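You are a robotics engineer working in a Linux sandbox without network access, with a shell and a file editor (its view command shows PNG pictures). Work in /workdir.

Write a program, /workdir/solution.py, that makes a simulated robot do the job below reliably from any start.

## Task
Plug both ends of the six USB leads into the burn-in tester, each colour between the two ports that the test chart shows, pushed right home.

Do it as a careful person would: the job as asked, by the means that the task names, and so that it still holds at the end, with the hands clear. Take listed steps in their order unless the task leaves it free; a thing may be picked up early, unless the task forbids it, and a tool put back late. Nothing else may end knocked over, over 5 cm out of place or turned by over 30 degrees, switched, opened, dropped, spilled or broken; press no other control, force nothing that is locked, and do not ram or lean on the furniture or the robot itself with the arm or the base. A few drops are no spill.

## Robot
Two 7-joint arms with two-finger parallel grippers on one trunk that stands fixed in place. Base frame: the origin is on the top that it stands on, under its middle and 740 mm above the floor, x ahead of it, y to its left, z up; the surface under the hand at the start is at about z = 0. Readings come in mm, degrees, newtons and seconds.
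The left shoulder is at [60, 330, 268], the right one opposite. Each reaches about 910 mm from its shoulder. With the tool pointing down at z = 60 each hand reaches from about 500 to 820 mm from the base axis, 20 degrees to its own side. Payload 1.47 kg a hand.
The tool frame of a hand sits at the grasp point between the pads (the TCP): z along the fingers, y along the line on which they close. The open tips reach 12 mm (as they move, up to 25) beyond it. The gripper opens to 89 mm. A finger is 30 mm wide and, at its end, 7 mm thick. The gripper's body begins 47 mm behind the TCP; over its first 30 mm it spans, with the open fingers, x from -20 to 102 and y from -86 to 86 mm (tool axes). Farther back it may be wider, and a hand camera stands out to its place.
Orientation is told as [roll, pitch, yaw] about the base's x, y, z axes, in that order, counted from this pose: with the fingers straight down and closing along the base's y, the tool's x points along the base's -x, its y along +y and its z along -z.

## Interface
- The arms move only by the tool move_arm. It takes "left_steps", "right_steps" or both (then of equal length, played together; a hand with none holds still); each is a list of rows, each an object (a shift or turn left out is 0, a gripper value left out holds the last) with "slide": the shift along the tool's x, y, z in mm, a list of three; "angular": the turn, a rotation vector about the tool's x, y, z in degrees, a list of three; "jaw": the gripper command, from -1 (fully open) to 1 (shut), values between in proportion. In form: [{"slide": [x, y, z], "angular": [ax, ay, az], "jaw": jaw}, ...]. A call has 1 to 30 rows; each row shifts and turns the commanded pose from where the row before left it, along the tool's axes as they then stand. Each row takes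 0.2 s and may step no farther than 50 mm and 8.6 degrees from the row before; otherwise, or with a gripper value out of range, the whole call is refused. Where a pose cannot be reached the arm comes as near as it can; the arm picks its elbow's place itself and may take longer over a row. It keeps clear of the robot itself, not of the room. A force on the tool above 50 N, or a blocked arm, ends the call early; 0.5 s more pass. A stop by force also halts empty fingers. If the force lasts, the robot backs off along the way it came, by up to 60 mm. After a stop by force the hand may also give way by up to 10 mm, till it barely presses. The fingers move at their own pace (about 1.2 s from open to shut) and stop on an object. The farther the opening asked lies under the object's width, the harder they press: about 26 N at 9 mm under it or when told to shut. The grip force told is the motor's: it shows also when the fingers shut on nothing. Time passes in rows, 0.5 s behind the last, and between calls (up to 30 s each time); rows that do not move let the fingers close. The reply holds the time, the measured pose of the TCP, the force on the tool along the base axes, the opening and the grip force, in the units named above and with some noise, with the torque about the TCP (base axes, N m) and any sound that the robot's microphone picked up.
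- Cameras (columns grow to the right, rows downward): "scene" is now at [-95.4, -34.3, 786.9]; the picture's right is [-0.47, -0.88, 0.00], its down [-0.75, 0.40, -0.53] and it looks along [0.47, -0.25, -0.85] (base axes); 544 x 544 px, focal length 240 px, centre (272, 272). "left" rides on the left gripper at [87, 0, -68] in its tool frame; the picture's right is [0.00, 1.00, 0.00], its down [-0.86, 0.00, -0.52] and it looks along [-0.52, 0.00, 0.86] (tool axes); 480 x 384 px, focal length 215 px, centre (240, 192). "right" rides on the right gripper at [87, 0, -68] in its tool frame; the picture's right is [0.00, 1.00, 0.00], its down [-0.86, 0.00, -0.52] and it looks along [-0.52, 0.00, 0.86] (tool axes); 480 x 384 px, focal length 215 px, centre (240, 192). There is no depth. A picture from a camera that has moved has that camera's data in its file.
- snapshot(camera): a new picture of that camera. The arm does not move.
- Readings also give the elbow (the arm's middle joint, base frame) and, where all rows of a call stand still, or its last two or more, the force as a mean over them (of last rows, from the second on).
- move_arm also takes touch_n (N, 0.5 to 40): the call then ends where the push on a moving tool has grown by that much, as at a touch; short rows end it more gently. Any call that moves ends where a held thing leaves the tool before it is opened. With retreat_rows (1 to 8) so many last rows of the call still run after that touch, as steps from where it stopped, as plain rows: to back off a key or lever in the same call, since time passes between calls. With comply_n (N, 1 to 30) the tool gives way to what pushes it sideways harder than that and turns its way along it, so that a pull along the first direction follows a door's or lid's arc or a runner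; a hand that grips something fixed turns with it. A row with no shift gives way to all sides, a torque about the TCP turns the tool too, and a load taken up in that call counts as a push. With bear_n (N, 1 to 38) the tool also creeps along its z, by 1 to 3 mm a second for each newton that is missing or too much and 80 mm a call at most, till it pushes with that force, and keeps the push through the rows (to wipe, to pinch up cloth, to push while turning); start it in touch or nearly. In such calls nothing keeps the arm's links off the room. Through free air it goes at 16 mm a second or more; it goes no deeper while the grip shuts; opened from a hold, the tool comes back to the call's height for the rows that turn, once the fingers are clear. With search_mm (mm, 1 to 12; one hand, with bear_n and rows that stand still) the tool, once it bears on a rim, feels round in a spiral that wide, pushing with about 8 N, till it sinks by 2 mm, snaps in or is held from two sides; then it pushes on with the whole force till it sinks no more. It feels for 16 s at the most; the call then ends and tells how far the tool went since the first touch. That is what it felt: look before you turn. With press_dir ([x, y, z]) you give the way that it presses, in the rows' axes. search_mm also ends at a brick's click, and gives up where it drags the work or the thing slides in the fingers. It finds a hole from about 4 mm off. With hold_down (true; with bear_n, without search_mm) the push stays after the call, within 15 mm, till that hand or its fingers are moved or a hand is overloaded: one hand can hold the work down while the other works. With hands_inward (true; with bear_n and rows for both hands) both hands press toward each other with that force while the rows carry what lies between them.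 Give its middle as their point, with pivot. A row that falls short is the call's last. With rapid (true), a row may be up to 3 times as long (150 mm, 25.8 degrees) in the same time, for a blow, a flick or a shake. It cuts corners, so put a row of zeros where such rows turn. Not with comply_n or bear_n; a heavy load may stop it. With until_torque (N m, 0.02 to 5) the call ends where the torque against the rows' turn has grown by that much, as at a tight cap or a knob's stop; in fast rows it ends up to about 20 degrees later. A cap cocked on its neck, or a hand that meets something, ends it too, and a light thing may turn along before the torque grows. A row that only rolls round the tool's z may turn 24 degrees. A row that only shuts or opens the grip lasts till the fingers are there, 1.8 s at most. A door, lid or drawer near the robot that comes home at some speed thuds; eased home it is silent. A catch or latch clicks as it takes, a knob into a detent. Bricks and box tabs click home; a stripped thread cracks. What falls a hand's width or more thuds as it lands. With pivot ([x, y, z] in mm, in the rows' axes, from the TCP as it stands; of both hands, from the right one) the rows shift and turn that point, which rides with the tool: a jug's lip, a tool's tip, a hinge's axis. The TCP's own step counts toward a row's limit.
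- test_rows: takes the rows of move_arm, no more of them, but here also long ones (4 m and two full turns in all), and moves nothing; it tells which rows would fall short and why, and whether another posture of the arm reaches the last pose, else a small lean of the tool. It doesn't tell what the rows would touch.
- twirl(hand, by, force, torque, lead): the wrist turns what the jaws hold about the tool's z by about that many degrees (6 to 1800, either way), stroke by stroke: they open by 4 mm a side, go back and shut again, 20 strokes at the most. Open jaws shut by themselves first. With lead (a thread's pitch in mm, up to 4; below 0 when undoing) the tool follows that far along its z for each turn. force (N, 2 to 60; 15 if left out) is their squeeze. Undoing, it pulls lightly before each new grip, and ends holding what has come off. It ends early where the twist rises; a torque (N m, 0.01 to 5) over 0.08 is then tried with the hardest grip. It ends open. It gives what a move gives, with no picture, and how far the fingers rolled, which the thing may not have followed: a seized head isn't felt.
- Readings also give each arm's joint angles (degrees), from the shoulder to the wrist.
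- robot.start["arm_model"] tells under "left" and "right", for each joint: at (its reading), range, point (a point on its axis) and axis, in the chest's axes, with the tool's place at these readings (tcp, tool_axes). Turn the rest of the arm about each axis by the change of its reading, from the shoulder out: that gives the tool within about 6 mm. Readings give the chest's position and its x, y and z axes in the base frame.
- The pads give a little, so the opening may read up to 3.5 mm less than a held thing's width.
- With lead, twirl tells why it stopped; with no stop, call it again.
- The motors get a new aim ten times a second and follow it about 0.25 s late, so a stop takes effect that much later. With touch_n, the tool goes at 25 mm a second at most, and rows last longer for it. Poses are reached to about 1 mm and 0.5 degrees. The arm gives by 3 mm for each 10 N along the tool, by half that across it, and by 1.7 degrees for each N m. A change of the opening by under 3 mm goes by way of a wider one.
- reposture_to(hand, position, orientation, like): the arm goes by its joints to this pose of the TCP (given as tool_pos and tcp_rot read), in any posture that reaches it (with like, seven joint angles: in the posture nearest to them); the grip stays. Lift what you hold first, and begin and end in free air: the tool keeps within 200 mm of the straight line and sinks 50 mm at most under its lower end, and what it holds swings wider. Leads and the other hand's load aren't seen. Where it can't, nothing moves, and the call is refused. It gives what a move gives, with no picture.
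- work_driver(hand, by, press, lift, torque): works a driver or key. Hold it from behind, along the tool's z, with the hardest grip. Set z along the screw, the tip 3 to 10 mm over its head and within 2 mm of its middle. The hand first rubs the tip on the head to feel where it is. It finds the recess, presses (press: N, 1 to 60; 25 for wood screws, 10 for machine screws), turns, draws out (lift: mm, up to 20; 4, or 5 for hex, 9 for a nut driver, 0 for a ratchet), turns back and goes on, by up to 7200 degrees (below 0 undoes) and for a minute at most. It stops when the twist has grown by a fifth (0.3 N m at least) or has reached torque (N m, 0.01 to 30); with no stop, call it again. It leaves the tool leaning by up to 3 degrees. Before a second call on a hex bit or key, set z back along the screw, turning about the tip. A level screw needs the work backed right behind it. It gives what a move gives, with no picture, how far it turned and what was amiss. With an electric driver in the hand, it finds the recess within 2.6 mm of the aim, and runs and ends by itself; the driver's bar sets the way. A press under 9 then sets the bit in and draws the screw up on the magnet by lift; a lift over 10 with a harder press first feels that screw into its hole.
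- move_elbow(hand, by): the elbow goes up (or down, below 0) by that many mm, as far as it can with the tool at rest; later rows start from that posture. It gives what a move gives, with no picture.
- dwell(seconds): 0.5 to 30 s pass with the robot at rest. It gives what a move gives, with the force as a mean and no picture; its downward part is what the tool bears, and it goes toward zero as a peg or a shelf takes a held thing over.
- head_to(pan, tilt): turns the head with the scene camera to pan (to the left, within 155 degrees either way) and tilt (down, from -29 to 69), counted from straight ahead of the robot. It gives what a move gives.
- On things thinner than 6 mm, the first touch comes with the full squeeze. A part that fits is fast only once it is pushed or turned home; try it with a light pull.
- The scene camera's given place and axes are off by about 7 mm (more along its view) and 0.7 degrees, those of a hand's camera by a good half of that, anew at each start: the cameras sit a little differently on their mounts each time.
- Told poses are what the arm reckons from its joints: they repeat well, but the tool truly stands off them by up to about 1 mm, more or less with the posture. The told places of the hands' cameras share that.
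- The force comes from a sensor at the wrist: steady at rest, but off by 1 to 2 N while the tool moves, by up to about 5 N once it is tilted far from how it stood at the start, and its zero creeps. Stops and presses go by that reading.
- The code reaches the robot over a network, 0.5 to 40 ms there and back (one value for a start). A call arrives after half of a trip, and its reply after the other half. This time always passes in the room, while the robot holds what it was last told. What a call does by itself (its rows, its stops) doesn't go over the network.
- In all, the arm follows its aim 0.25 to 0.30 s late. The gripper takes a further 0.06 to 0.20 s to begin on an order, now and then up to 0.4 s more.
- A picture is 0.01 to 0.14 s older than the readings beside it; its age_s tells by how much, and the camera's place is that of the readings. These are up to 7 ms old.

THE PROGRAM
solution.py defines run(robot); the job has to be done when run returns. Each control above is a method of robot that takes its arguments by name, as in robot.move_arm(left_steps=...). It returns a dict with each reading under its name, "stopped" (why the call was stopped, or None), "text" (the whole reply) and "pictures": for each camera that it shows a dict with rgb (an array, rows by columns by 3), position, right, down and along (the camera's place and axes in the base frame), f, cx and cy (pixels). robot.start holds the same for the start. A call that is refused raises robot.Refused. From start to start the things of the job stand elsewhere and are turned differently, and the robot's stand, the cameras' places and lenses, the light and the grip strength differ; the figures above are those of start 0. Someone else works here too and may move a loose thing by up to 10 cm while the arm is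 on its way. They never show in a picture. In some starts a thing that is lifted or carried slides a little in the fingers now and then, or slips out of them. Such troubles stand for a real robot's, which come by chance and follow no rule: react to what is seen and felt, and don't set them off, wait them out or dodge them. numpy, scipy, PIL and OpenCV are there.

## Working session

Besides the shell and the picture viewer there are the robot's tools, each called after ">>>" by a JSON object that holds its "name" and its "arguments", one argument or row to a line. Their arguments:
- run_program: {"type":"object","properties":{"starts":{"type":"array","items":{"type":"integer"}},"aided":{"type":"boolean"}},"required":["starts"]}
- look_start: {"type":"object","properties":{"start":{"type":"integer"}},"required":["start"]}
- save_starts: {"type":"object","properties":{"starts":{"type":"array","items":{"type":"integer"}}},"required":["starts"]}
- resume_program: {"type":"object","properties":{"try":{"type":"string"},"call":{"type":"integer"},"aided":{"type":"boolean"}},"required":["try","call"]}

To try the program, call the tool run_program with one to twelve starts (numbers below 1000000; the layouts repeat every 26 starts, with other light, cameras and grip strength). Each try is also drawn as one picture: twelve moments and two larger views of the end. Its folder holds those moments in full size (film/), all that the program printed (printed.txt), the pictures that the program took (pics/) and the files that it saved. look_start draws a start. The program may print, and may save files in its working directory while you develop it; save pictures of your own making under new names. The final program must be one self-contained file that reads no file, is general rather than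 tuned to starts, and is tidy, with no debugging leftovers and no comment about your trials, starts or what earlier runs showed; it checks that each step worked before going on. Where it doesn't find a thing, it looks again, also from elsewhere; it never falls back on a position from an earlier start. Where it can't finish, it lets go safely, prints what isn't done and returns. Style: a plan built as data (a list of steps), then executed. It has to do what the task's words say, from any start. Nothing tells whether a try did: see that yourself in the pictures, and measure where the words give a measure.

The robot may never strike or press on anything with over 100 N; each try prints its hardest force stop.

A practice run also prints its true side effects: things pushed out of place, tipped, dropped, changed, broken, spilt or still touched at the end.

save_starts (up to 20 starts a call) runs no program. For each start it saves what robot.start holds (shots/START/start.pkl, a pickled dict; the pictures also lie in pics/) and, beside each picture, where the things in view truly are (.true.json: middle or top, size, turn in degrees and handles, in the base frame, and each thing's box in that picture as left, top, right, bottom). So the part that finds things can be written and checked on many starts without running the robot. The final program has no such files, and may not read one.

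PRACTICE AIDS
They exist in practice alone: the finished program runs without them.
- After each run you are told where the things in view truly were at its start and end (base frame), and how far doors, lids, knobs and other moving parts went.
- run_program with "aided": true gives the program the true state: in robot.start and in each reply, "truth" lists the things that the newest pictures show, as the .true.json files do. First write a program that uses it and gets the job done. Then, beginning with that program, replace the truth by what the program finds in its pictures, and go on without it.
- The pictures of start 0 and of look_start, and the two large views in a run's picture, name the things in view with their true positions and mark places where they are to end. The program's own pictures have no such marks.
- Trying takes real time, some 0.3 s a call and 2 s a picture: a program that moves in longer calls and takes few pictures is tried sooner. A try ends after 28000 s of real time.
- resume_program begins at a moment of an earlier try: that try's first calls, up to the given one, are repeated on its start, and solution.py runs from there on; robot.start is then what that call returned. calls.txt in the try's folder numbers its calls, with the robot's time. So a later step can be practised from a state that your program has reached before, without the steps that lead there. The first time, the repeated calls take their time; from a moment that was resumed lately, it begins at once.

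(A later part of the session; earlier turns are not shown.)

```bash
cd /workdir && cat src/p8c_plugging.py | head -420
```

```text
# ---------------------------------------------------------------- plugging a lead in
# A lying plug cannot be gripped so that it could be pushed down into a port. So the left hand holds the lead up by
# its slim plug, and the right hand takes first the hanging wide plug and then the slim one from behind.

LOW_CORNER = np.array([-FINGER_HALF_WIDTH, 0.0, FINGER_REACH])    # of the fingers, in the tool frame
CARRY_HEIGHT = 480.0    # of the TCP, with a hanging lead clear of the plugged ones


def rear_grip(angle, free):
    """The tool in a plug's frame, holding it from behind at an angle and leaving so much of the body's front free."""
    axes = hand_axes(0, 90 - angle)
    back = free + 2 * FINGER_HALF_WIDTH * np.sin(np.radians(angle))
    return Pose((-back, 0, np.interp(angle, (0, 20), (-13, -7))) - axes @ LOW_CORNER, axes)


def port_pose(tester, kind, column):
    """The pose of a plug that sits home in a port, its z toward the tester's nearer side."""
    outward = np.sign(kind.row) * Y
    return tester @ Pose((PORT_COLUMNS[column], kind.row, 1.0), np.column_stack([-Z, np.cross(outward, -Z), outward]))


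def squared(held):
    """A plug's pose in the tool frame once the fingers have shut on its sides."""
    along = unit(held.R[:, 0] * (1, 0, 1))
    across = np.sign(held.R[1, 1]) * Y
    return Pose(held.p * (1, 0, 1), np.column_stack([along, across, np.cross(along, across)]))


def way_to_port(port, grip, out):
    return [port.shifted(110 * Z + out * port.R[:, 2]) @ grip, port.shifted(35 * Z + out / 2 * port.R[:, 2]) @ grip]


def way_from_port(port, tool):
    clear = tool.shifted(-25 * tool.R[:, 2] + 10 * port.R[:, 2] + 10 * Z)
    return [clear, clear.shifted(150 * Z + 50 * port.R[:, 2] * (port.R[0, 2] > 0))]


def with_cable(balls, foot, length, radius):
    """An arm's balls, and more for a cable that runs straight up from a point."""
    centres = foot + np.outer(np.arange(0, length, radius), Z)
    return np.r_[centres, balls[0]], np.r_[np.full(len(centres), radius), balls[1]]


class Plugging:
    """The work on one lead."""

    def __init__(self, bench, colour):
        self.bench, self.arm, self.left, self.room, self.colour = bench, bench.arm, bench.left, bench.room, colour
        self.gripped = None    # the kind of plug that the right hand has shut on
        self.held = None       # that plug's pose in the tool frame
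        self.handover = None   # how the left hand got the lead
        self.seated = set()    # the kinds of plug that are home
        self.wanted_gap = -2   # between the lead and the tester
        self.setbacks = 0

    @property
    def in_right_hand(self):
        return self.gripped is not None and abs(self.arm.opening - self.gripped.body[1]) < 2

    def port(self, kind, room=None):
        return port_pose((room or self.room).tester, kind, self.bench.columns[self.colour, kind])

    def port_place(self, kind):
        return PORT_COLUMNS[self.bench.columns[self.colour, kind]], kind.row

    def note_unplugged(self, *kinds):
        if len(self.seated) == 2:
            self.bench.loose.append(self.colour)
        for kind in kinds:
            self.seated.remove(kind)
            self.room.plugged.remove(self.port_place(kind))

    def note_setback(self, trouble):
        self.setbacks += 1
        self.bench.stirred = set(self.bench.loose)
        if isinstance(trouble, Caught):
            self.wanted_gap = 10.0

    # ------------------------------------------------------------ the ways of the two hands

    def high_station(self, room):
        """Where the left hand holds the slim plug while the wide one hangs free, and the room then."""
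        station = self.left.station(self.port(WIDE, room).out(-10 * Z), 435, 55, (630, 850))
        return station, replace(room, other_arm=with_cable(self.left.shape(station), self.hanging(station).p - 10 * Z, 160, 9))

    def low_station(self, room):
        """Where the left hand holds the slim plug while the wide one is in its port, and the room then."""
        port = self.port(WIDE, room)
        station = self.left.station(port.out(-50 * Z), 245, 55, (480, 900))
        return station, replace(room, other_arm=with_cable(self.left.shape(station), port.p, 230, 25))

    @staticmethod
    def hanging(station):
        """Where the wide plug is to be expected under the left hand."""
        behind = heading(-station.R[:, 0])
        return Pose(station.p + turn(Z, behind) @ (54, 6, -211), turn(Z, behind + 15) @ turn(Y, 90))

    def pick_ways(self, plug, room):
        others = self.bench.other_discs(self.colour)
        for opening, grip in product((OPEN, 18.0), upright_grips(plug)):
            if finger_room(grip, opening, others) > 0 and (opening == OPEN or finger_room(grip, OPEN, others) <= 0):
                outward = np.clip(340 - norm((grip.p - self.arm.model.base)[:2]), 0, 100)
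                lift = [grip.shifted(60 * Z), grip.shifted(220 * Z + outward * X)]
                yield Approach(lift[0], [([grip, *lift], room)], (grip, opening, lift))

    def give_ways(self):
        places = (self.port(WIDE).p, self.room.tester.p, *(np.array([x, self.bench.mat[1] + y, 0]) for x in (380, 300) for y in (0, 100)))
        for place, dip in product(places, (30, 10)):
            station = self.left.station(place, 440, dip)
            grip = station @ self.held.inverse()
            away = [grip.shifted(40 * station.R[:, 2] - back * station.R[:, 0] * (1, 1, 0)) for back in (0, 90)]
            room = replace(self.room, other_arm=self.left.shape(*self.left.way_in(station)))
            yield Approach(away[0], [([grip, *away], room)], (station, grip, away), CARRY_HEIGHT)

    def wide_way(self, room, plug, angle, asides):
        """The approach for taking the hanging plug to its port, after looks from so far to its sides."""
        high, low, port, grip = self.high_station(room)[0], self.low_station(room)[0], self.port(WIDE, room), rear_grip(angle, 2.5)
        looks = [plug @ Pose((0, y, 35)) @ grip for y in (*asides, 0)]
        down = [*way_to_port(port, grip, 40), port @ grip, *way_from_port(port, port @ grip)]
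        return Approach(looks[0], [([*looks, plug @ grip], replace(room, other_arm=self.left.shape(high))),
                                   (down, replace(room, other_arm=self.left.shape(low)))], (plug, grip, looks), 200)

    def looking_ways(self, room):
        for angle, aside in product((30, 24, 18), (65, 45)):
            yield self.wide_way(room, self.hanging(self.high_station(room)[0]), angle, (aside, -aside))

    def taking_ways(self, plug):
        for twist, angle in product((0, 180, 8, -8, 172, -172), (30, 24, 38, 18)):
            yield self.wide_way(self.room, plug @ Pose(R=turn(X, twist)), angle, ())

    def back_ways(self, room):
        station, port = self.low_station(room)[0], self.port(SLIM, room)
        for angle, camera_inward in ((15, 1), (5, 1), (-5, 1), (-15, 1), (5, 0), (-5, 0), (-15, 0), (-25, 1), (-25, 0)):
            grip = Pose(R=turn(X, 180 * (angle < 0))) @ rear_grip(abs(angle), 7.5) @ Pose(R=turn(Z, 180 * (camera_inward != (angle < 0))))
            down = [*way_to_port(port, grip, 18), port @ grip, *way_from_port(port, port @ grip)]
            yield Approach((station @ grip).shifted(30 * station.R[:, 2] + 40 * Z),
                           [([station @ grip], replace(room, other_arm=self.left.shape(*self.left.way_in(station)))),
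                            (down, replace(room, other_arm=None))], grip, 370)

    def unplug_ways(self, kind):
        port, room = self.port(kind), replace(self.room, plugged=[place for place in self.room.plugged if place != self.port_place(kind)])
        for angle in (30, 20, 10, 0):
            grip = port @ rear_grip(angle, 4)
            way = [*way_from_port(port, grip)[::-1], grip]
            yield Approach(way[0], [([*way, grip.shifted(250 * Z)], room)], way)

    def laying_ways(self):
        """The approaches for laying the lead out on a free lane of the mat, with the slim plug toward the robot."""
        trail, others = (1 if self.gripped is SLIM else -1) * X, self.bench.other_discs(self.colour)[:, :3]
        lanes = self.bench.mat + grid(np.arange(-100, 101, 10), np.arange(-230, 231, 20)) * (trail + Y)
        tools = [Pose(R=hand_axes(facing, lean)) for lean in (0, -20) for facing in (0, 180)]
        for lane in sorted(lanes, key=lambda lane: -min(self.room.distance(lane).min() - 30, cdist(lane, others).min(), 50))[:8]:
            for tool in tools:
                plug = tool @ self.held
                if plug.R[:, 0] @ trail < 0.3:
                    lowest = min(lowest_point(self.gripped, plug.p, plug.R), tool.out([LOW_CORNER, LOW_CORNER * (-1, 1, 1)])[:, 2].min())
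                    way = [tool.shifted(lane[0] + along * trail + (up - lowest) * Z) for along, up in ((170, 310), (170, 220), (60, 140), (0, 4))]
                    yield Approach(way[0], [([*way, way[-1].shifted(90 * Z)], self.room)], way, CARRY_HEIGHT)

    def ports_in_reach(self, room):
        return (self.arm.could_enter(self.back_ways(room), self.low_station(room)[1])
                and self.arm.could_enter(self.looking_ways(room), self.high_station(room)[1]))

    def tester_places(self):
        """Poses of the tester that leave the lead uncovered and stand on no plug, the best first."""
        bench, tester, found = self.bench, self.room.tester, []
        lead, bare = bench.leads[self.colour], replace(self.room, tester=None)
        ends = Lead(np.concatenate([other.path[[0, -1]] for other in bench.leads.values()]), None)
        rim = grid(np.linspace(-120, 120, 9), (-60, 60), -25).reshape(-1, 3)
        for along, ahead in product(range(-240, 241, 15), range(-45, 106, 15)):
            place = tester.shifted(along * tester.R[:, 0] + ahead * X)
            clear = min(bare.distance(place.out(rim)).min(), norm(place.out(rim) - self.arm.model.base).min() - 70)
            plugs, *passed = (ends.gap_to(tester.part_way(place, part)) for part in (1, 0.75, 0.5, 0.25))
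            if clear > 20 and plugs > 28 and min(passed) > min(ends.gap_to(tester), 12) - 3 and lead.gap_to(place) > self.wanted_gap + 15:
                covered = sum(other.gap_to(place) < 10 for other in bench.leads.values())
                found.append((np.hypot(along, 1.5 * ahead) + 2 * max(45 - lead.gap_to(place), 0) + 50 * covered + 2 * max(45 - plugs, 0), place))
        return [place for _, place in sorted(found, key=lambda pair: pair[0])]

    # ------------------------------------------------------------ the steps

    def make_way(self):
        """Moves the tester if it stands on the lead, or where the arm cannot serve the lead's ports."""
        for _ in range(4):
            lead, failed = self.bench.lead(self.colour), []
            if lead.gap_to(self.room.tester) > self.wanted_gap and self.ports_in_reach(self.room):
                return
            for place in self.tester_places():
                if place.gap(self.room.tester)[0] > 25 and all(place.gap(other)[0] > 25 for other in failed):
                    if self.arm.could_enter(slide_ways(self.bench, place), self.room, 0) and self.ports_in_reach(replace(self.room, tester=place)):
                        move_tester(self.bench, place)
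                        break
                    failed.append(place)
            else:
                raise NoWay("there is no place for the tester")
        raise Trouble("the tester is still in the way")

    def bring_within_reach(self):
        for _ in range(6):
            plug = self.bench.lead(self.colour).plug(SLIM)
            if self.arm.could_enter(self.pick_ways(plug, self.room), self.room):
                return
            drag(self.bench, self.colour)
        raise Trouble("the slim plug stays out of reach")

    def shut_on(self, kind, plug):
        self.arm.grip(0)
        self.gripped, self.held = kind, squared(self.arm.pose.inverse() @ plug)
        if not self.in_right_hand:
            raise Trouble(f"the fingers missed the {kind.name} plug")

    def check_hold(self):
        if not self.in_right_hand:
            raise Trouble(f"the {self.gripped.name} plug slipped out")

    def release(self, opening):
        self.arm.grip(opening)
        self.gripped = None

    def pick_up(self):
        bench, arm, lead = self.bench, self.arm, self.bench.lead(self.colour)
        arm.grip(OPEN)
        plug, merit = bench.locate_lying(self.colour, SLIM, lead.path[0])
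        NOTE(self.colour, 'lying', round(merit, 2), ERR(self.colour, SLIM, plug))
        if merit < 0.4:
            raise Trouble("the slim plug is not where it was")
        grip, opening, lift = arm.enter(self.pick_ways(plug, self.room))
        arm.grip(opening)
        set_down_fingers(arm, grip)
        self.shut_on(SLIM, plug)
        if arm.move(*lift, mm=10, touch=6):
            arm.move(grip.shifted(3 * Z), mm=15)
            self.release(OPEN)
            raise Caught("the lead is caught")
        del bench.leads[self.colour]
        bench.stirred |= {colour for colour, other in bench.leads.items() if cdist(lead.path, other.path).min() < 25}

    def give_to_left(self):
        arm, left = self.arm, self.left
        arm.rise(CARRY_HEIGHT)
        station, grip, away = self.handover = arm.enter(self.give_ways())
        arm.move(grip, settle=1)
        self.check_hold()
        left.come(station)
        left.grip(0)
        if not left.holds:
            raise Trouble("the left hand missed the slim plug")
        self.release(28)
        arm.move(*away)

    def take_wide(self):
        bench, arm, left = self.bench, self.arm, self.left
        station, room = self.high_station(self.room)
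        arm.keep_clear(left.shape(left.aim, station))
        left.move(station)
        self.room.other_arm = room.other_arm
        views = []
        for pose in arm.enter(self.looking_ways(self.room))[2]:
            arm.move(pose, settle=2)
            views.append(arm.look())
        plug, merit = bench.locate_hanging(self.colour, views, self.hanging(station))
        NOTE(self.colour, 'hang', round(merit, 2), ERR(self.colour, WIDE, plug), self.hanging(station).into(plug.p).round(), round(self.hanging(station).gap(plug)[1]))
        if merit < 0.22:
            raise Trouble("the hanging plug is not to be seen")
        plumb = Pose(plug.out(-11.5 * X), turn(Z, heading(plug.R[:, 2])) @ turn(Y, 90)) @ Pose(11.5 * X)
        bench.track_tester(views[-1], 8)
        plug, grip, _ = arm.enter(self.taking_ways(plumb.part_way(plug, 0.5)))
        NOTE(self.colour, 'take', round(wrap(heading(plug.R[:, 2]) - heading(plumb.R[:, 2]))), round(np.degrees(np.arcsin(grip.R[0, 0]))))
        arm.move(plug @ grip, mm=10, settle=2)
        self.shut_on(WIDE, plug)

    def bring_wide_down(self):
        station = self.low_station(self.room)[0]
        self.left.move_with_right(station, way_to_port(self.port(WIDE), self.held.inverse(), 40))
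        self.room.other_arm = self.left.shape(station)

    def take_slim(self):
        arm, left = self.arm, self.left
        station, room = self.low_station(self.room)
        left.move(station)
        self.room.other_arm = room.other_arm
        arm.grip(OPEN)
        grip = arm.enter(self.back_ways(self.room))
        arm.move(station @ grip, mm=10, settle=2)
        self.shut_on(SLIM, station)
        left.park()
        arm.move(*way_to_port(self.port(SLIM), self.held.inverse(), 18), mm=15, degrees=6)

    def push_home(self, kind):
        arm, length = self.arm, kind.shell[0]

        def above(height, aside=0.0):
            return self.port(kind) @ Pose((-height, 0, aside)) @ self.held.inverse()

        def depth():
            return length - self.room.tester.into((arm.pose @ self.held).p)[2]

        for aside in (0, 5, -5, 0):
            arm.move(above(length + 4, aside), mm=12, settle=3)
            if self.bench.track_tester(arm.look(), 2):
                arm.move(above(length + 4, aside), mm=12, settle=3)
            self.check_hold()
            unloaded, arm.heard = arm.force, []
            NOTE(self.colour, 'held', ERR(self.colour, kind, arm.pose @ self.held))
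            arm.move(above(length - 6, aside), mm=2, touch=4)
            first = depth()
            if first < 2.5:
                arm.press(-Z, 12, rows=3, search_mm=5)
            if not arm.heard and depth() > min(first + 3.5, 3):
                arm.press(-Z, 22)
            home = "snap" in " ".join(arm.heard) or depth() > length - 1.5
            if home:
                arm.press(-Z, 18, rows=3)
            NOTE(self.colour, kind.name, '%.1f %.1f' % (first, depth()), arm.heard, self.port(kind).into((arm.pose @ self.held).p)[1:])
            arm.relax(unloaded)
            if home:
                break
            arm.shift(max(depth() + 4, 2) * Z, mm=5)
        else:
            raise Trouble(f"the {kind.name} plug does not go in")
        self.seated.add(kind)
        self.room.plugged.append(self.port_place(kind))
        if len(self.seated) == 2:
            self.bench.loose.remove(self.colour)
        self.release(kind.body[1] + 9)
        arm.aim = arm.pose
        arm.move(*way_from_port(self.port(kind), arm.aim), mm=20, settle=2)
        arm.aim = arm.pose

    # ------------------------------------------------------------ the steps after a mishap

    def back_out(self):
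        self.gripped = None
        self.arm.back_out()

    def take_back(self):
        """Undoes the handover."""
        arm, left, (station, grip, away) = self.arm, self.left, self.handover
        arm.keep_clear(left.shape(left.aim, station))
        left.move(station)
        self.room.other_arm = left.shape(station)
        arm.go(away[1], ([away[0], grip], replace(self.room, other_arm=left.shape(*left.way_in(station)))), height=370)
        arm.move(away[0], grip, mm=15, settle=2)
        self.shut_on(SLIM, station)

    def unplug(self, kind):
        arm = self.arm
        arm.grip(kind.body[1] + 9)
        if arm.move(*arm.enter(self.unplug_ways(kind)), mm=10, touch=6):
            raise Trouble("the hand met something on its way to the plug")
        self.shut_on(kind, self.port(kind))
        arm.shift(22 * Z, mm=2)
        self.note_unplugged(kind)
        if arm.shift(230 * Z, mm=10, touch=7):
            self.release(OPEN)
            raise Trouble("the lead is caught among the others")

    def lay_down(self):
        arm = self.arm
        arm.rise(CARRY_HEIGHT)
        *way, last = arm.enter(self.laying_ways())
        arm.move(*way, last.shifted(25 * Z), mm=15)
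        arm.move(last, mm=5, touch=4)
        self.release(OPEN + 6)
        arm.shift(90 * Z, mm=20)
```

```bash
cd /workdir && cat src/p7_survey.py src/p8a_tester.py src/p8b_drag.py
```

```text
# ---------------------------------------------------------------- getting to know the workplace

class Bench:
    """The workplace as the right hand's camera finds it."""

    def __init__(self, robot):
        self.robot = robot
        self.mat, _ = find_mat([View(picture) for picture in robot.start["pictures"].values()])
        self.room = Room(self.mat, floor=60.0, chart=chart_pose(self.mat + 180 * X))
        self.arm = Arm(robot, self.room)
        self.left = LeftHand(self.arm)
        self.tint = None        # of the right hand's camera
        self.columns = None     # of the ports, by colour and kind of plug
        self.home = None        # where the tester belongs, once it has been moved
        self.loose = list(COLOURS)
        self.leads = {}         # how the loose leads were last seen to lie
        self.stirred = set(COLOURS)    # those that may have moved since

    def photograph(self, choices):
        """Takes pictures from the first of some series of poses that the arm has room for."""
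        for poses in choices:
            try:
                self.arm.go(poses[0], (poses, replace(self.room, shy=True)))
            except NoWay:
                continue
            views = [self.arm.look()]
            for pose in poses[1:]:
                self.arm.move(pose, mm=48, settle=2)
                views.append(self.arm.look())
            return views
        raise NoWay("no room for the camera")

    def read_chart(self):
        for aside in (0, 60, -60):
            middle = self.room.chart.out((0, 170, 0))
            view, = self.photograph([sight(middle, 300, 0, slant, aside)] for slant in (35, 20, 5))
            chart, score = find_chart(view, self.mat + 190 * X)
            self.columns = read_chart(view, chart) if score > 0.3 else None
            if self.columns:
                self.room.chart = chart
                return
        raise Trouble("the chart cannot be read")

    def find_tester(self):
        self.arm.grip(0)
        self.arm.shift(max(0, 390 - self.arm.aim.p[2]) * Z)
        for place in (self.mat, self.mat + 120 * Y, self.mat - 120 * Y):
            view, = self.photograph([sight(place, 400, 0, slant)] for slant in (-10, -25))
            tester, score = search_tester(view, place, 170, range(-150, -29, 3))
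            if score > 0.4:
                self.room.tester, self.room.floor = tester, 0.0
                return
        raise Trouble("the tester is not to be seen")

    def calibrate(self):
        """Finds how the camera sits on the hand, from the tester's marks seen from several sides."""
        views = []
        for distance, facing, slant, aside in ((200, 0, -30, 0), (170, 0, 15, 0), (160, 50, -5, 40), (190, 90, -20, 0),
                                               (160, -50, -5, -40), (190, -90, -20, 0), (260, 0, -10, 0)):
            try:
                views += self.photograph([[sight(self.room.tester.p, distance, facing, slant, aside)]])
            except NoWay:
                continue
        tester = self.room.tester
        for _ in range(2):
            tester, self.arm.mount, agree = fit_tester(views, tester, self.arm.mount)
        if agree < 40:
            raise Trouble("the tester's marks are not clear")
        self.room.tester, self.tint = tester, camera_tint(views, self.mat)

    def evidence(self, view, colour):
        view.bench = bench_pixels(view, self.room)
        return Evidence(view, likeness(view, colour, self.tint, 40))

    def survey_leads(self):
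        views = []
        for offset in ((200, 170), (30, 170), (-150, 170), (-150, -170), (30, -170), (200, -170)):
            try:
                views += self.photograph([sight(self.mat + (*offset, 0), 320, 0, slant, aside)] for slant in (0, -15, -30, -40) for aside in (0, -60))
            except NoWay:
                continue
        self.track_tester(min(views, key=lambda view: norm(view.pose.p - self.room.tester.p)), 8)
        for view in views:
            view.bench = bench_pixels(view, self.room)
        self.leads, self.stirred = find_leads(views, self.loose, self.tint, self.room), set()

    def lead(self, colour):
        """A loose lead as it lies now."""
        if colour in self.stirred or colour not in self.leads:
            self.survey_leads()
        if colour not in self.leads:
            raise Trouble("the lead is not to be seen")
        return self.leads[colour]

    def other_discs(self, colour):
        return np.concatenate([[(0, 999, 0, 0)]] + [lead.discs() for other, lead in self.leads.items() if other != colour])

    def locate_lying(self, colour, kind, near):
        span, evidence = np.arange(-30, 31, 2.0), [self.evidence(view, colour) for view in self.views_of(near, 170, (12, 30), 3)]
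        self.track_tester(evidence[-1].view, 8)
        points = np.stack([grid(span + near[0], span + near[1], z) for z in np.arange(2, 30, 2.0)])
        return find_plug(evidence, kind, np.r_[plug_places(evidence, points, 3), [near]], LYING, 0.1)

    def locate_hanging(self, colour, views, expected):
        if colour != "white":
            return find_hanging_plug([self.evidence(view, colour) for view in views], expected)
        return find_hanging_plug([Evidence(view, paleness(view, self.tint), 0.1) for view in views], expected)

    def track_tester(self, view, tolerance):
        """Checks in a picture that the tester stands where it did, and follows it if not. Tells whether it has moved."""
        known = self.room.tester
        tester, _, agree = fit_tester([view], known)
        if agree < 6:
            rough, score = search_tester(view, known.p, 110, heading(known.R[:, 0]) + np.arange(-30, 31, 3))
            tester, _, agree = fit_tester([view], rough)
        moved = agree >= 6 and norm(tester.out([(-95, 0, 0), (95, 0, 0)]) - known.out([(-95, 0, 0), (95, 0, 0)])).max() > tolerance
        self.room.tester = tester if moved else known
        return moved

    def check_tester(self):
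        """Measures anew where the tester stands."""
        for reach in (20, 170):
            known, views = self.room.tester, []
            for facings in ((0, 20, -20), (50, 80, 30), (-50, -80, -30)):
                try:
                    views += self.photograph([sight(known.p, far, facing, slant)] for far in (220, 300, 360) for facing in facings for slant in (-15, -30))
                except NoWay:
                    continue
            for view in views:
                rough, _ = search_tester(view, known.p, reach, heading(known.R[:, 0]) + np.arange(-30, 31, 3))
                tester, _, agree = fit_tester(views, rough)
                if agree >= 14:
                    self.room.tester = tester
                    return views
            self.find_tester()
        raise Trouble("the tester's marks are not clear")

    def views_of(self, target, distance, slants, count, height=FREE_HEIGHT):
        """Pictures of a place from several directions, at these angles from the vertical."""
        arm, shy, outward = self.arm, replace(self.room, shy=True), heading(target - self.arm.model.base)
        choices, views, taken = [], [], []
        for slant, side in product(slants, range(0, 360, 30)):
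            direction = turn(Z, outward + side) @ turn(Y, slant) @ Z
            if self.room.distance(target + np.outer(np.arange(20, distance, 10), direction)).min() < 5:
                continue
            for far, facing, lean in product((1, 1.3), (0, -35, 35, -70, 70), (0, -15, 15, -30)):
                axes = hand_axes(outward + facing, lean)
                right, down, along = -direction @ axes @ CAMERA_AXES
                pose = Pose(target + far * distance * direction - axes @ CAMERA_PLACE, axes)
                if abs(right) < 0.7 * along and -0.6 * along < down < 0.4 * abs(right) - 0.12 * along and shy.takes_hand(pose, arm.opening):
                    choices.append((pose, direction, 40 * far + abs(facing) / 10))

        def merit(choice):
            pose, direction, cost = choice
            return min([50] + [60 * norm(direction - other) for other in taken]) - cost - np.dot(arm.aim.gap(pose), (0.02, 0.1))

        while choices and len(views) < count:
            choices.sort(key=merit, reverse=True)
            chosen = next((choice for choice in choices[:40] if arm.grade(([choice[0]], shy)) >= 3), None)
            try:
                if chosen:
                    arm.move(chosen[0], mm=48, settle=2)
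                else:
                    chosen = choices[0]
                    arm.go(chosen[0], height=height, least=3)
            except (NoWay, FellShort):
                choices = [choice for choice in choices if norm(choice[0].p - chosen[0].p) > 25]
                continue
            views.append(arm.look())
            taken.append(chosen[1])
            choices = [choice for choice in choices if norm(choice[1] - chosen[1]) > 0.25]
        if len(views) < 2:
            raise NoWay("no room for the camera")
        return views


# ---------------------------------------------------------------- moving the tester
# It is too wide for a gripper, so the two shut hands squeeze its ends between them. To get it off a lead, the trailing
# hand raises its end a little while the other end slides. Pairs of values are for the left hand and the right one.

def raised_ends(bench, goal):
    start = bench.room.tester
    on_leads = any(lead.gap_to(start.part_way(goal, part)) < 5 for lead in bench.leads.values() for part in (0, 0.5, 1))
    return (start.into(goal.p)[0] * np.array([1, -1]) > 10) & on_leads


def end_grips(tester, ends, slants, gap):
    """The hands' poses beside the tester: high at an end that is to be raised, else low."""
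    (left_tilt, right_tilt, lean), half = slants, TESTER_SIZE[0] / 2 + gap
    depths = np.where(ends, 14, (34, 36 + lean / 4))
    rib = 5 * (right_tilt < 17 and not ends[1])
    left = tester @ Pose((-half, 0, -depths[0]), turn(Y, -left_tilt) @ hand_axes(90)) @ Pose((0, -6, -FINGER_REACH))
    right = tester @ Pose((half + rib, 0, -depths[1]), turn(Y, right_tilt) @ hand_axes(90, lean)) @ Pose((0, 6, -FINGER_REACH))
    return left @ LeftHand.GRIP.inverse(), right


def slide_ways(bench, goal):
    """The approaches for taking the tester to a pose; the detail is the hands' slants."""
    left, before, ends = bench.left, bench.room, raised_ends(bench, goal)
    for right_tilt, left_tilt, lean in product((20, 4), (27, 42), (-15, 0, -30)):
        slants = left_tilt, right_tilt, lean
        lefts, rights = zip(*(end_grips(tester, ends, slants, 14) for tester in (before.tester, goal)))
        bent = min(np.degrees(left.posture(pose)[3]) for pose in lefts) > 62
        if bent and all(replace(before, tester=None).takes_hand(pose @ left.GRIP, 0) for pose in lefts):
            yield Approach(rights[0].shifted(220 * Z), [
                ([rights[0]], before),
                ([rights[0]], replace(before, other_arm=left.shape(*left.way_down(lefts[0])))),
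                ([rights[1]], replace(before, tester=None)),
                ([rights[1]], replace(before, tester=goal, other_arm=left.shape(*left.way_down(lefts[1])))),
                ([rights[1].shifted(220 * Z)], replace(before, tester=goal))], slants)


class Squeeze:
    """Both hands at the tester's ends."""

    def __init__(self, bench, ends):
        self.arm, self.left, self.ends, self.newtons = bench.arm, bench.left, ends, 30 if ends.any() else 20
        self.start, self.unloaded = self.places, np.array([self.left.force, self.arm.force])
        self.along, self.span = bench.room.tester.R[:, 0], None

    @property
    def places(self):
        return np.array([self.arm.reply[side + "_tool_pos"] for side in ("left", "right")])

    @property
    def forces(self):
        return np.array([self.left.force, self.arm.force]) - self.unloaded

    def _move(self, rows, **options):
        steps = {side + "_steps": [{"slide": (row[i] @ read_pose(self.arm.reply, side).R).tolist()} for row in rows]
                 for i, side in enumerate(("left", "right"))}
        return self.arm.note(self.arm.robot.move_arm(**steps, **options))

    def _bear(self, rows):
        stopped = self._move(rows, bear_n=self.newtons, hands_inward=True)
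        span = (self.places[1] - self.places[0]) @ self.along
        self.span = self.span or span
        NOTE(' ', (self.places - self.start)[:, 2].round(), -self.forces[:, 2].round(), (self.forces @ self.along).round(), '%.1f' % (span - self.span), stopped or '')
        if stopped or span < self.span - 8:
            raise Trouble("the hands lost the tester")

    def level(self):
        """Moves each hand up or down so that it neither lifts the tester nor leans on it."""
        self._bear([np.outer(np.clip(self.forces[:, 2], -10, 10) * (0.2, 0.1), Z)] * 4)

    def take_hold(self):
        self._bear([np.outer((self.newtons / 40, 0), Z)] * 12)    # the left hand sags as it pushes
        self.level()

    def slide(self, shift):
        reach = self.places[0] - self.left.model.base
        sag = 0.0013 * self.newtons * (norm(reach + shift) - norm(reach))
        rise = [np.outer(self.ends * (28, 22), Z) / 6] * 6 if self.ends.any() else []
        eased = np.diff(-np.cos(np.linspace(0, np.pi, 18))) / 2
        self._bear(rise + [part * np.array([shift + sag * Z, shift]) for part in eased] + [-row for row in rise])
        self.level()

    def let_go(self):
        """Draws the hands apart till neither bears on anything."""
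        self._move([self.newtons / 4 * np.array([-0.5 * self.along - 0.2 * Z, 0.3 * self.along])] * 4)
        for _ in range(4):
            pressing = np.abs(self.forces @ self.along).max() > 3
            self._move([np.outer((-3, 3), self.along)] * 2)
            if not pressing:
                break
        self.arm.aim, self.left.aim = self.arm.pose, self.left.pose


def slide_tester(bench, goal, ends):
    """With the hands at the tester's ends: takes it to the goal and lets go."""
    squeeze, start = Squeeze(bench, ends), bench.room.tester
    shift = (goal.p - start.p) * (1, 1, 0)
    stages = 1 + int(norm(shift) / 140)
    try:
        squeeze.take_hold()
        for stage in range(stages):
            squeeze.slide(shift * (stage + 1) / stages - (squeeze.places - squeeze.start).mean(0) * (1, 1, 0))
    finally:
        bench.room.tester = start.shifted((squeeze.places - squeeze.start).mean(0) * (1, 1, 0))
        squeeze.let_go()


def move_tester(bench, goal):
    """Takes the tester to a pose that is turned as its present one, and measures where it came to stand."""
    arm, left, start, ends = bench.arm, bench.left, bench.room.tester, raised_ends(bench, goal)
    arm.grip(0)
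    slants = arm.enter(slide_ways(bench, goal))
    beside, touching = (end_grips(start, ends, slants, gap) for gap in (14, 4))
    arm.move(beside[1].shifted(45 * Z))
    if arm.move(beside[1], mm=5, touch=6):
        raise Trouble("the hand met something beside the tester")
    bench.home, bench.stirred = bench.home or start, set(bench.loose)
    NOTE('slide', (goal.p - start.p).round(), ends, slants)
    try:
        left.come_down(beside[0])
        left.move_with_right(touching[0], [touching[1]] * 2, 5)
        slide_tester(bench, goal, ends)
    finally:
        left.park()
    arm.shift(220 * Z)
    bench.check_tester()
    NOTE('slid', goal.into(bench.room.tester.p), round(goal.gap(bench.room.tester)[1]))


def put_tester_back(bench):
    for _ in range(3):
        if bench.home is None or bench.home.gap(bench.room.tester)[0] < 20:
            return
        move_tester(bench, Pose(bench.home.p, bench.room.tester.R))
    raise Trouble("the tester is not back in its place")


# ---------------------------------------------------------------- drawing a lead within reach

def finger_room(grip, opening, discs):
    """How far some discs stay from the ground that the fingers sweep as they shut."""
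    tips = Pose(grip.out(FINGER_REACH * Z), turn(Z, heading(grip.R[:, 1]) + 90))
    half = np.array([FINGER_HALF_WIDTH, opening / 2 + 7])
    return (box_distance(tips.into(discs[:, :3])[:, :2], -half, half) - discs[:, 3]).min()


def upright_grips(plug):
    """The two upright grips on the rear of a lying slim plug, which leave its front to the left hand."""
    flat = Pose(plug.out(-15 * X), turn(Z, heading(plug.R[:, 0])))
    return [flat @ Pose((-9, 0, 23), hand_axes(facing)) for facing in (180, 0)]


def set_down_fingers(arm, grip):
    """Lowers the fingers till their tips are just clear of the bench."""
    arm.move(grip.shifted(16 * Z), mm=20, settle=2)
    if arm.move(grip.shifted(-2.5 * Z), mm=3, touch=3):
        arm.shift(1.5 * Z)
    else:
        arm.move(grip.shifted(-1 * Z))


def pinches(bench, colour):
    """The grips in which the arm can pinch a lead on the bench: (awkwardness, point of the path, pose, opening), the best first."""
    path, others, found = bench.leads[colour].path, bench.other_discs(colour), []
    for index in (1, *range(8, LEAD_POINTS - 8, 3), LEAD_POINTS - 2):
        along = unit(path[min(index + 3, LEAD_POINTS - 1)] - path[max(index - 3, 0)])
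        opening, rolls = (15.0, (0, 6, -6)) if 1 < index < LEAD_POINTS - 2 else (20.0 if index == 1 else 24.0, (0, 7, -7, 13, -13))
        for flip, lean, roll in product((0, 180), (0, -25, 25), rolls):
            axes = turn(along, roll) @ hand_axes(heading(along) + flip, lean)
            tip = path[index] * (1, 1, 0) + (opening / 2 + 7) * abs(np.sin(np.radians(roll))) * Z
            grip = Pose(tip - axes @ (-np.sign(lean) * FINGER_HALF_WIDTH, 0, FINGER_REACH), axes)
            if finger_room(grip, opening, others) > 1:
                found.append((2.5 * index + 2 * abs(lean) + 0.6 * roll ** 2, index, grip, opening))
    margins = bench.arm.model.reaches([grip for _, _, grip, _ in found], bench.room, 18)
    found = [(cost + 3 * max(10 - margin, 0), *rest) for (cost, *rest), margin in zip(found, margins) if margin > 0]
    return sorted(found, key=lambda pinch: pinch[0])


def remoteness(bench, colour):
    """A function that tells how far a place of the slim plug is from those where it can be picked up (below 0: among them)."""
    step, others, axes = 25.0, bench.other_discs(colour), bench.leads[colour].plug(SLIM).R
    points = bench.mat + grid(np.arange(-250, 126, step), np.arange(-275, 276, step), 3.0)
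    grips = [grip for point in points.reshape(-1, 3) for angle in (-20, 20) for grip in upright_grips(Pose(point, axes @ turn(Z, angle)) @ Pose(11 * X))]
    grips = [grip if grip.R[:, 0] @ (grip.p - bench.arm.model.base) > -100 and finger_room(grip, OPEN, others) > 4 else Pose(-999 * Y) for grip in grips]
    good = np.pad((bench.arm.model.reaches(grips, bench.room, OPEN) > 4).reshape(*points.shape[:2], 2, 2).any(3).all(2), 6)
    field = step * (ndimage.distance_transform_edt(~good) - np.minimum(ndimage.distance_transform_edt(good), 1.5) + good - 0.5)
    return lambda place: ndimage.map_coordinates(field, (place - points[0, 0])[1::-1, None] / step + 6, order=1, mode="nearest")[0]


def drag_ways(bench, colour):
    """The approaches for drawing a lead so that its slim plug can be picked up, the most promising first."""
    lead, room, remote, plans, tried = bench.leads[colour], bench.room, remoteness(bench, colour), [], []
    shifts = [shift for shift in grid(*[np.arange(-200, 201, 20.0)] * 2).reshape(-1, 3) if 15 < norm(shift) < 210]

    def crowding(path):
        gaps = np.minimum.reduce([room.distance(path), norm(path - bench.arm.model.base) - 65, path[:, 0] - 20])
        return np.maximum(20 - gaps[[0, -1]], 0).sum() + max(6 - gaps.min(), 0)

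    for awkwardness, index, grip, opening in pinches(bench, colour):
        if len(tried) < 10 and not any(abs(index - i) < 6 and grip.gap(pose)[1] < 20 for i, pose in tried):
            tried.append((index, grip))
            for shift in shifts:
                after = lead.dragged(index, shift)
                cost = awkwardness + 0.6 * norm(shift) + 5 * remote(after.path[0]) + 2.5 * crowding(after.path)
                plans.append((cost, grip, shift, opening, after))
    plans = [plan for plan in sorted(plans, key=lambda plan: plan[0])[:1200]
             if all(room.takes_hand(plan[1].shifted(part * plan[2]), plan[3]) for part in (1, 0.25, 0.5, 0.75))][:400]
    margins = bench.arm.model.reaches([grip.shifted(shift) for _, grip, shift, _, _ in plans], room, OPEN)
    offered = []
    for (_, grip, shift, opening, after), margin in zip(plans, margins):
        if margin > 2 and offered.count(grip) < 3:
            offered.append(grip)
            yield Approach(grip.shifted(70 * Z), [([grip, grip.shifted(shift), grip.shifted(shift + 90 * Z)], room)], (grip, shift, opening, after))


def drag(bench, colour):
    arm = bench.arm
    arm.grip(18)
    grip, shift, opening, after = arm.enter(drag_ways(bench, colour))
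    bench.stirred = set(bench.loose)
    arm.grip(opening)
    set_down_fingers(arm, grip)
    arm.grip(0)
    NOTE(colour, 'drag', arm.opening, grip.p.round(), grip.R[:, 2], shift, '->', after.path[0].round(), 'call', arm.robot.n)
    low = arm.aim
    caught = arm.move(low.shifted(10 * Z), low.shifted(shift + 10 * Z), low.shifted(shift + 2 * Z), mm=8, touch=6)
    arm.grip(opening + 4)
    arm.shift(90 * Z)
    bench.leads[colour] = after
    if caught:
        raise Caught("the lead is caught")
```

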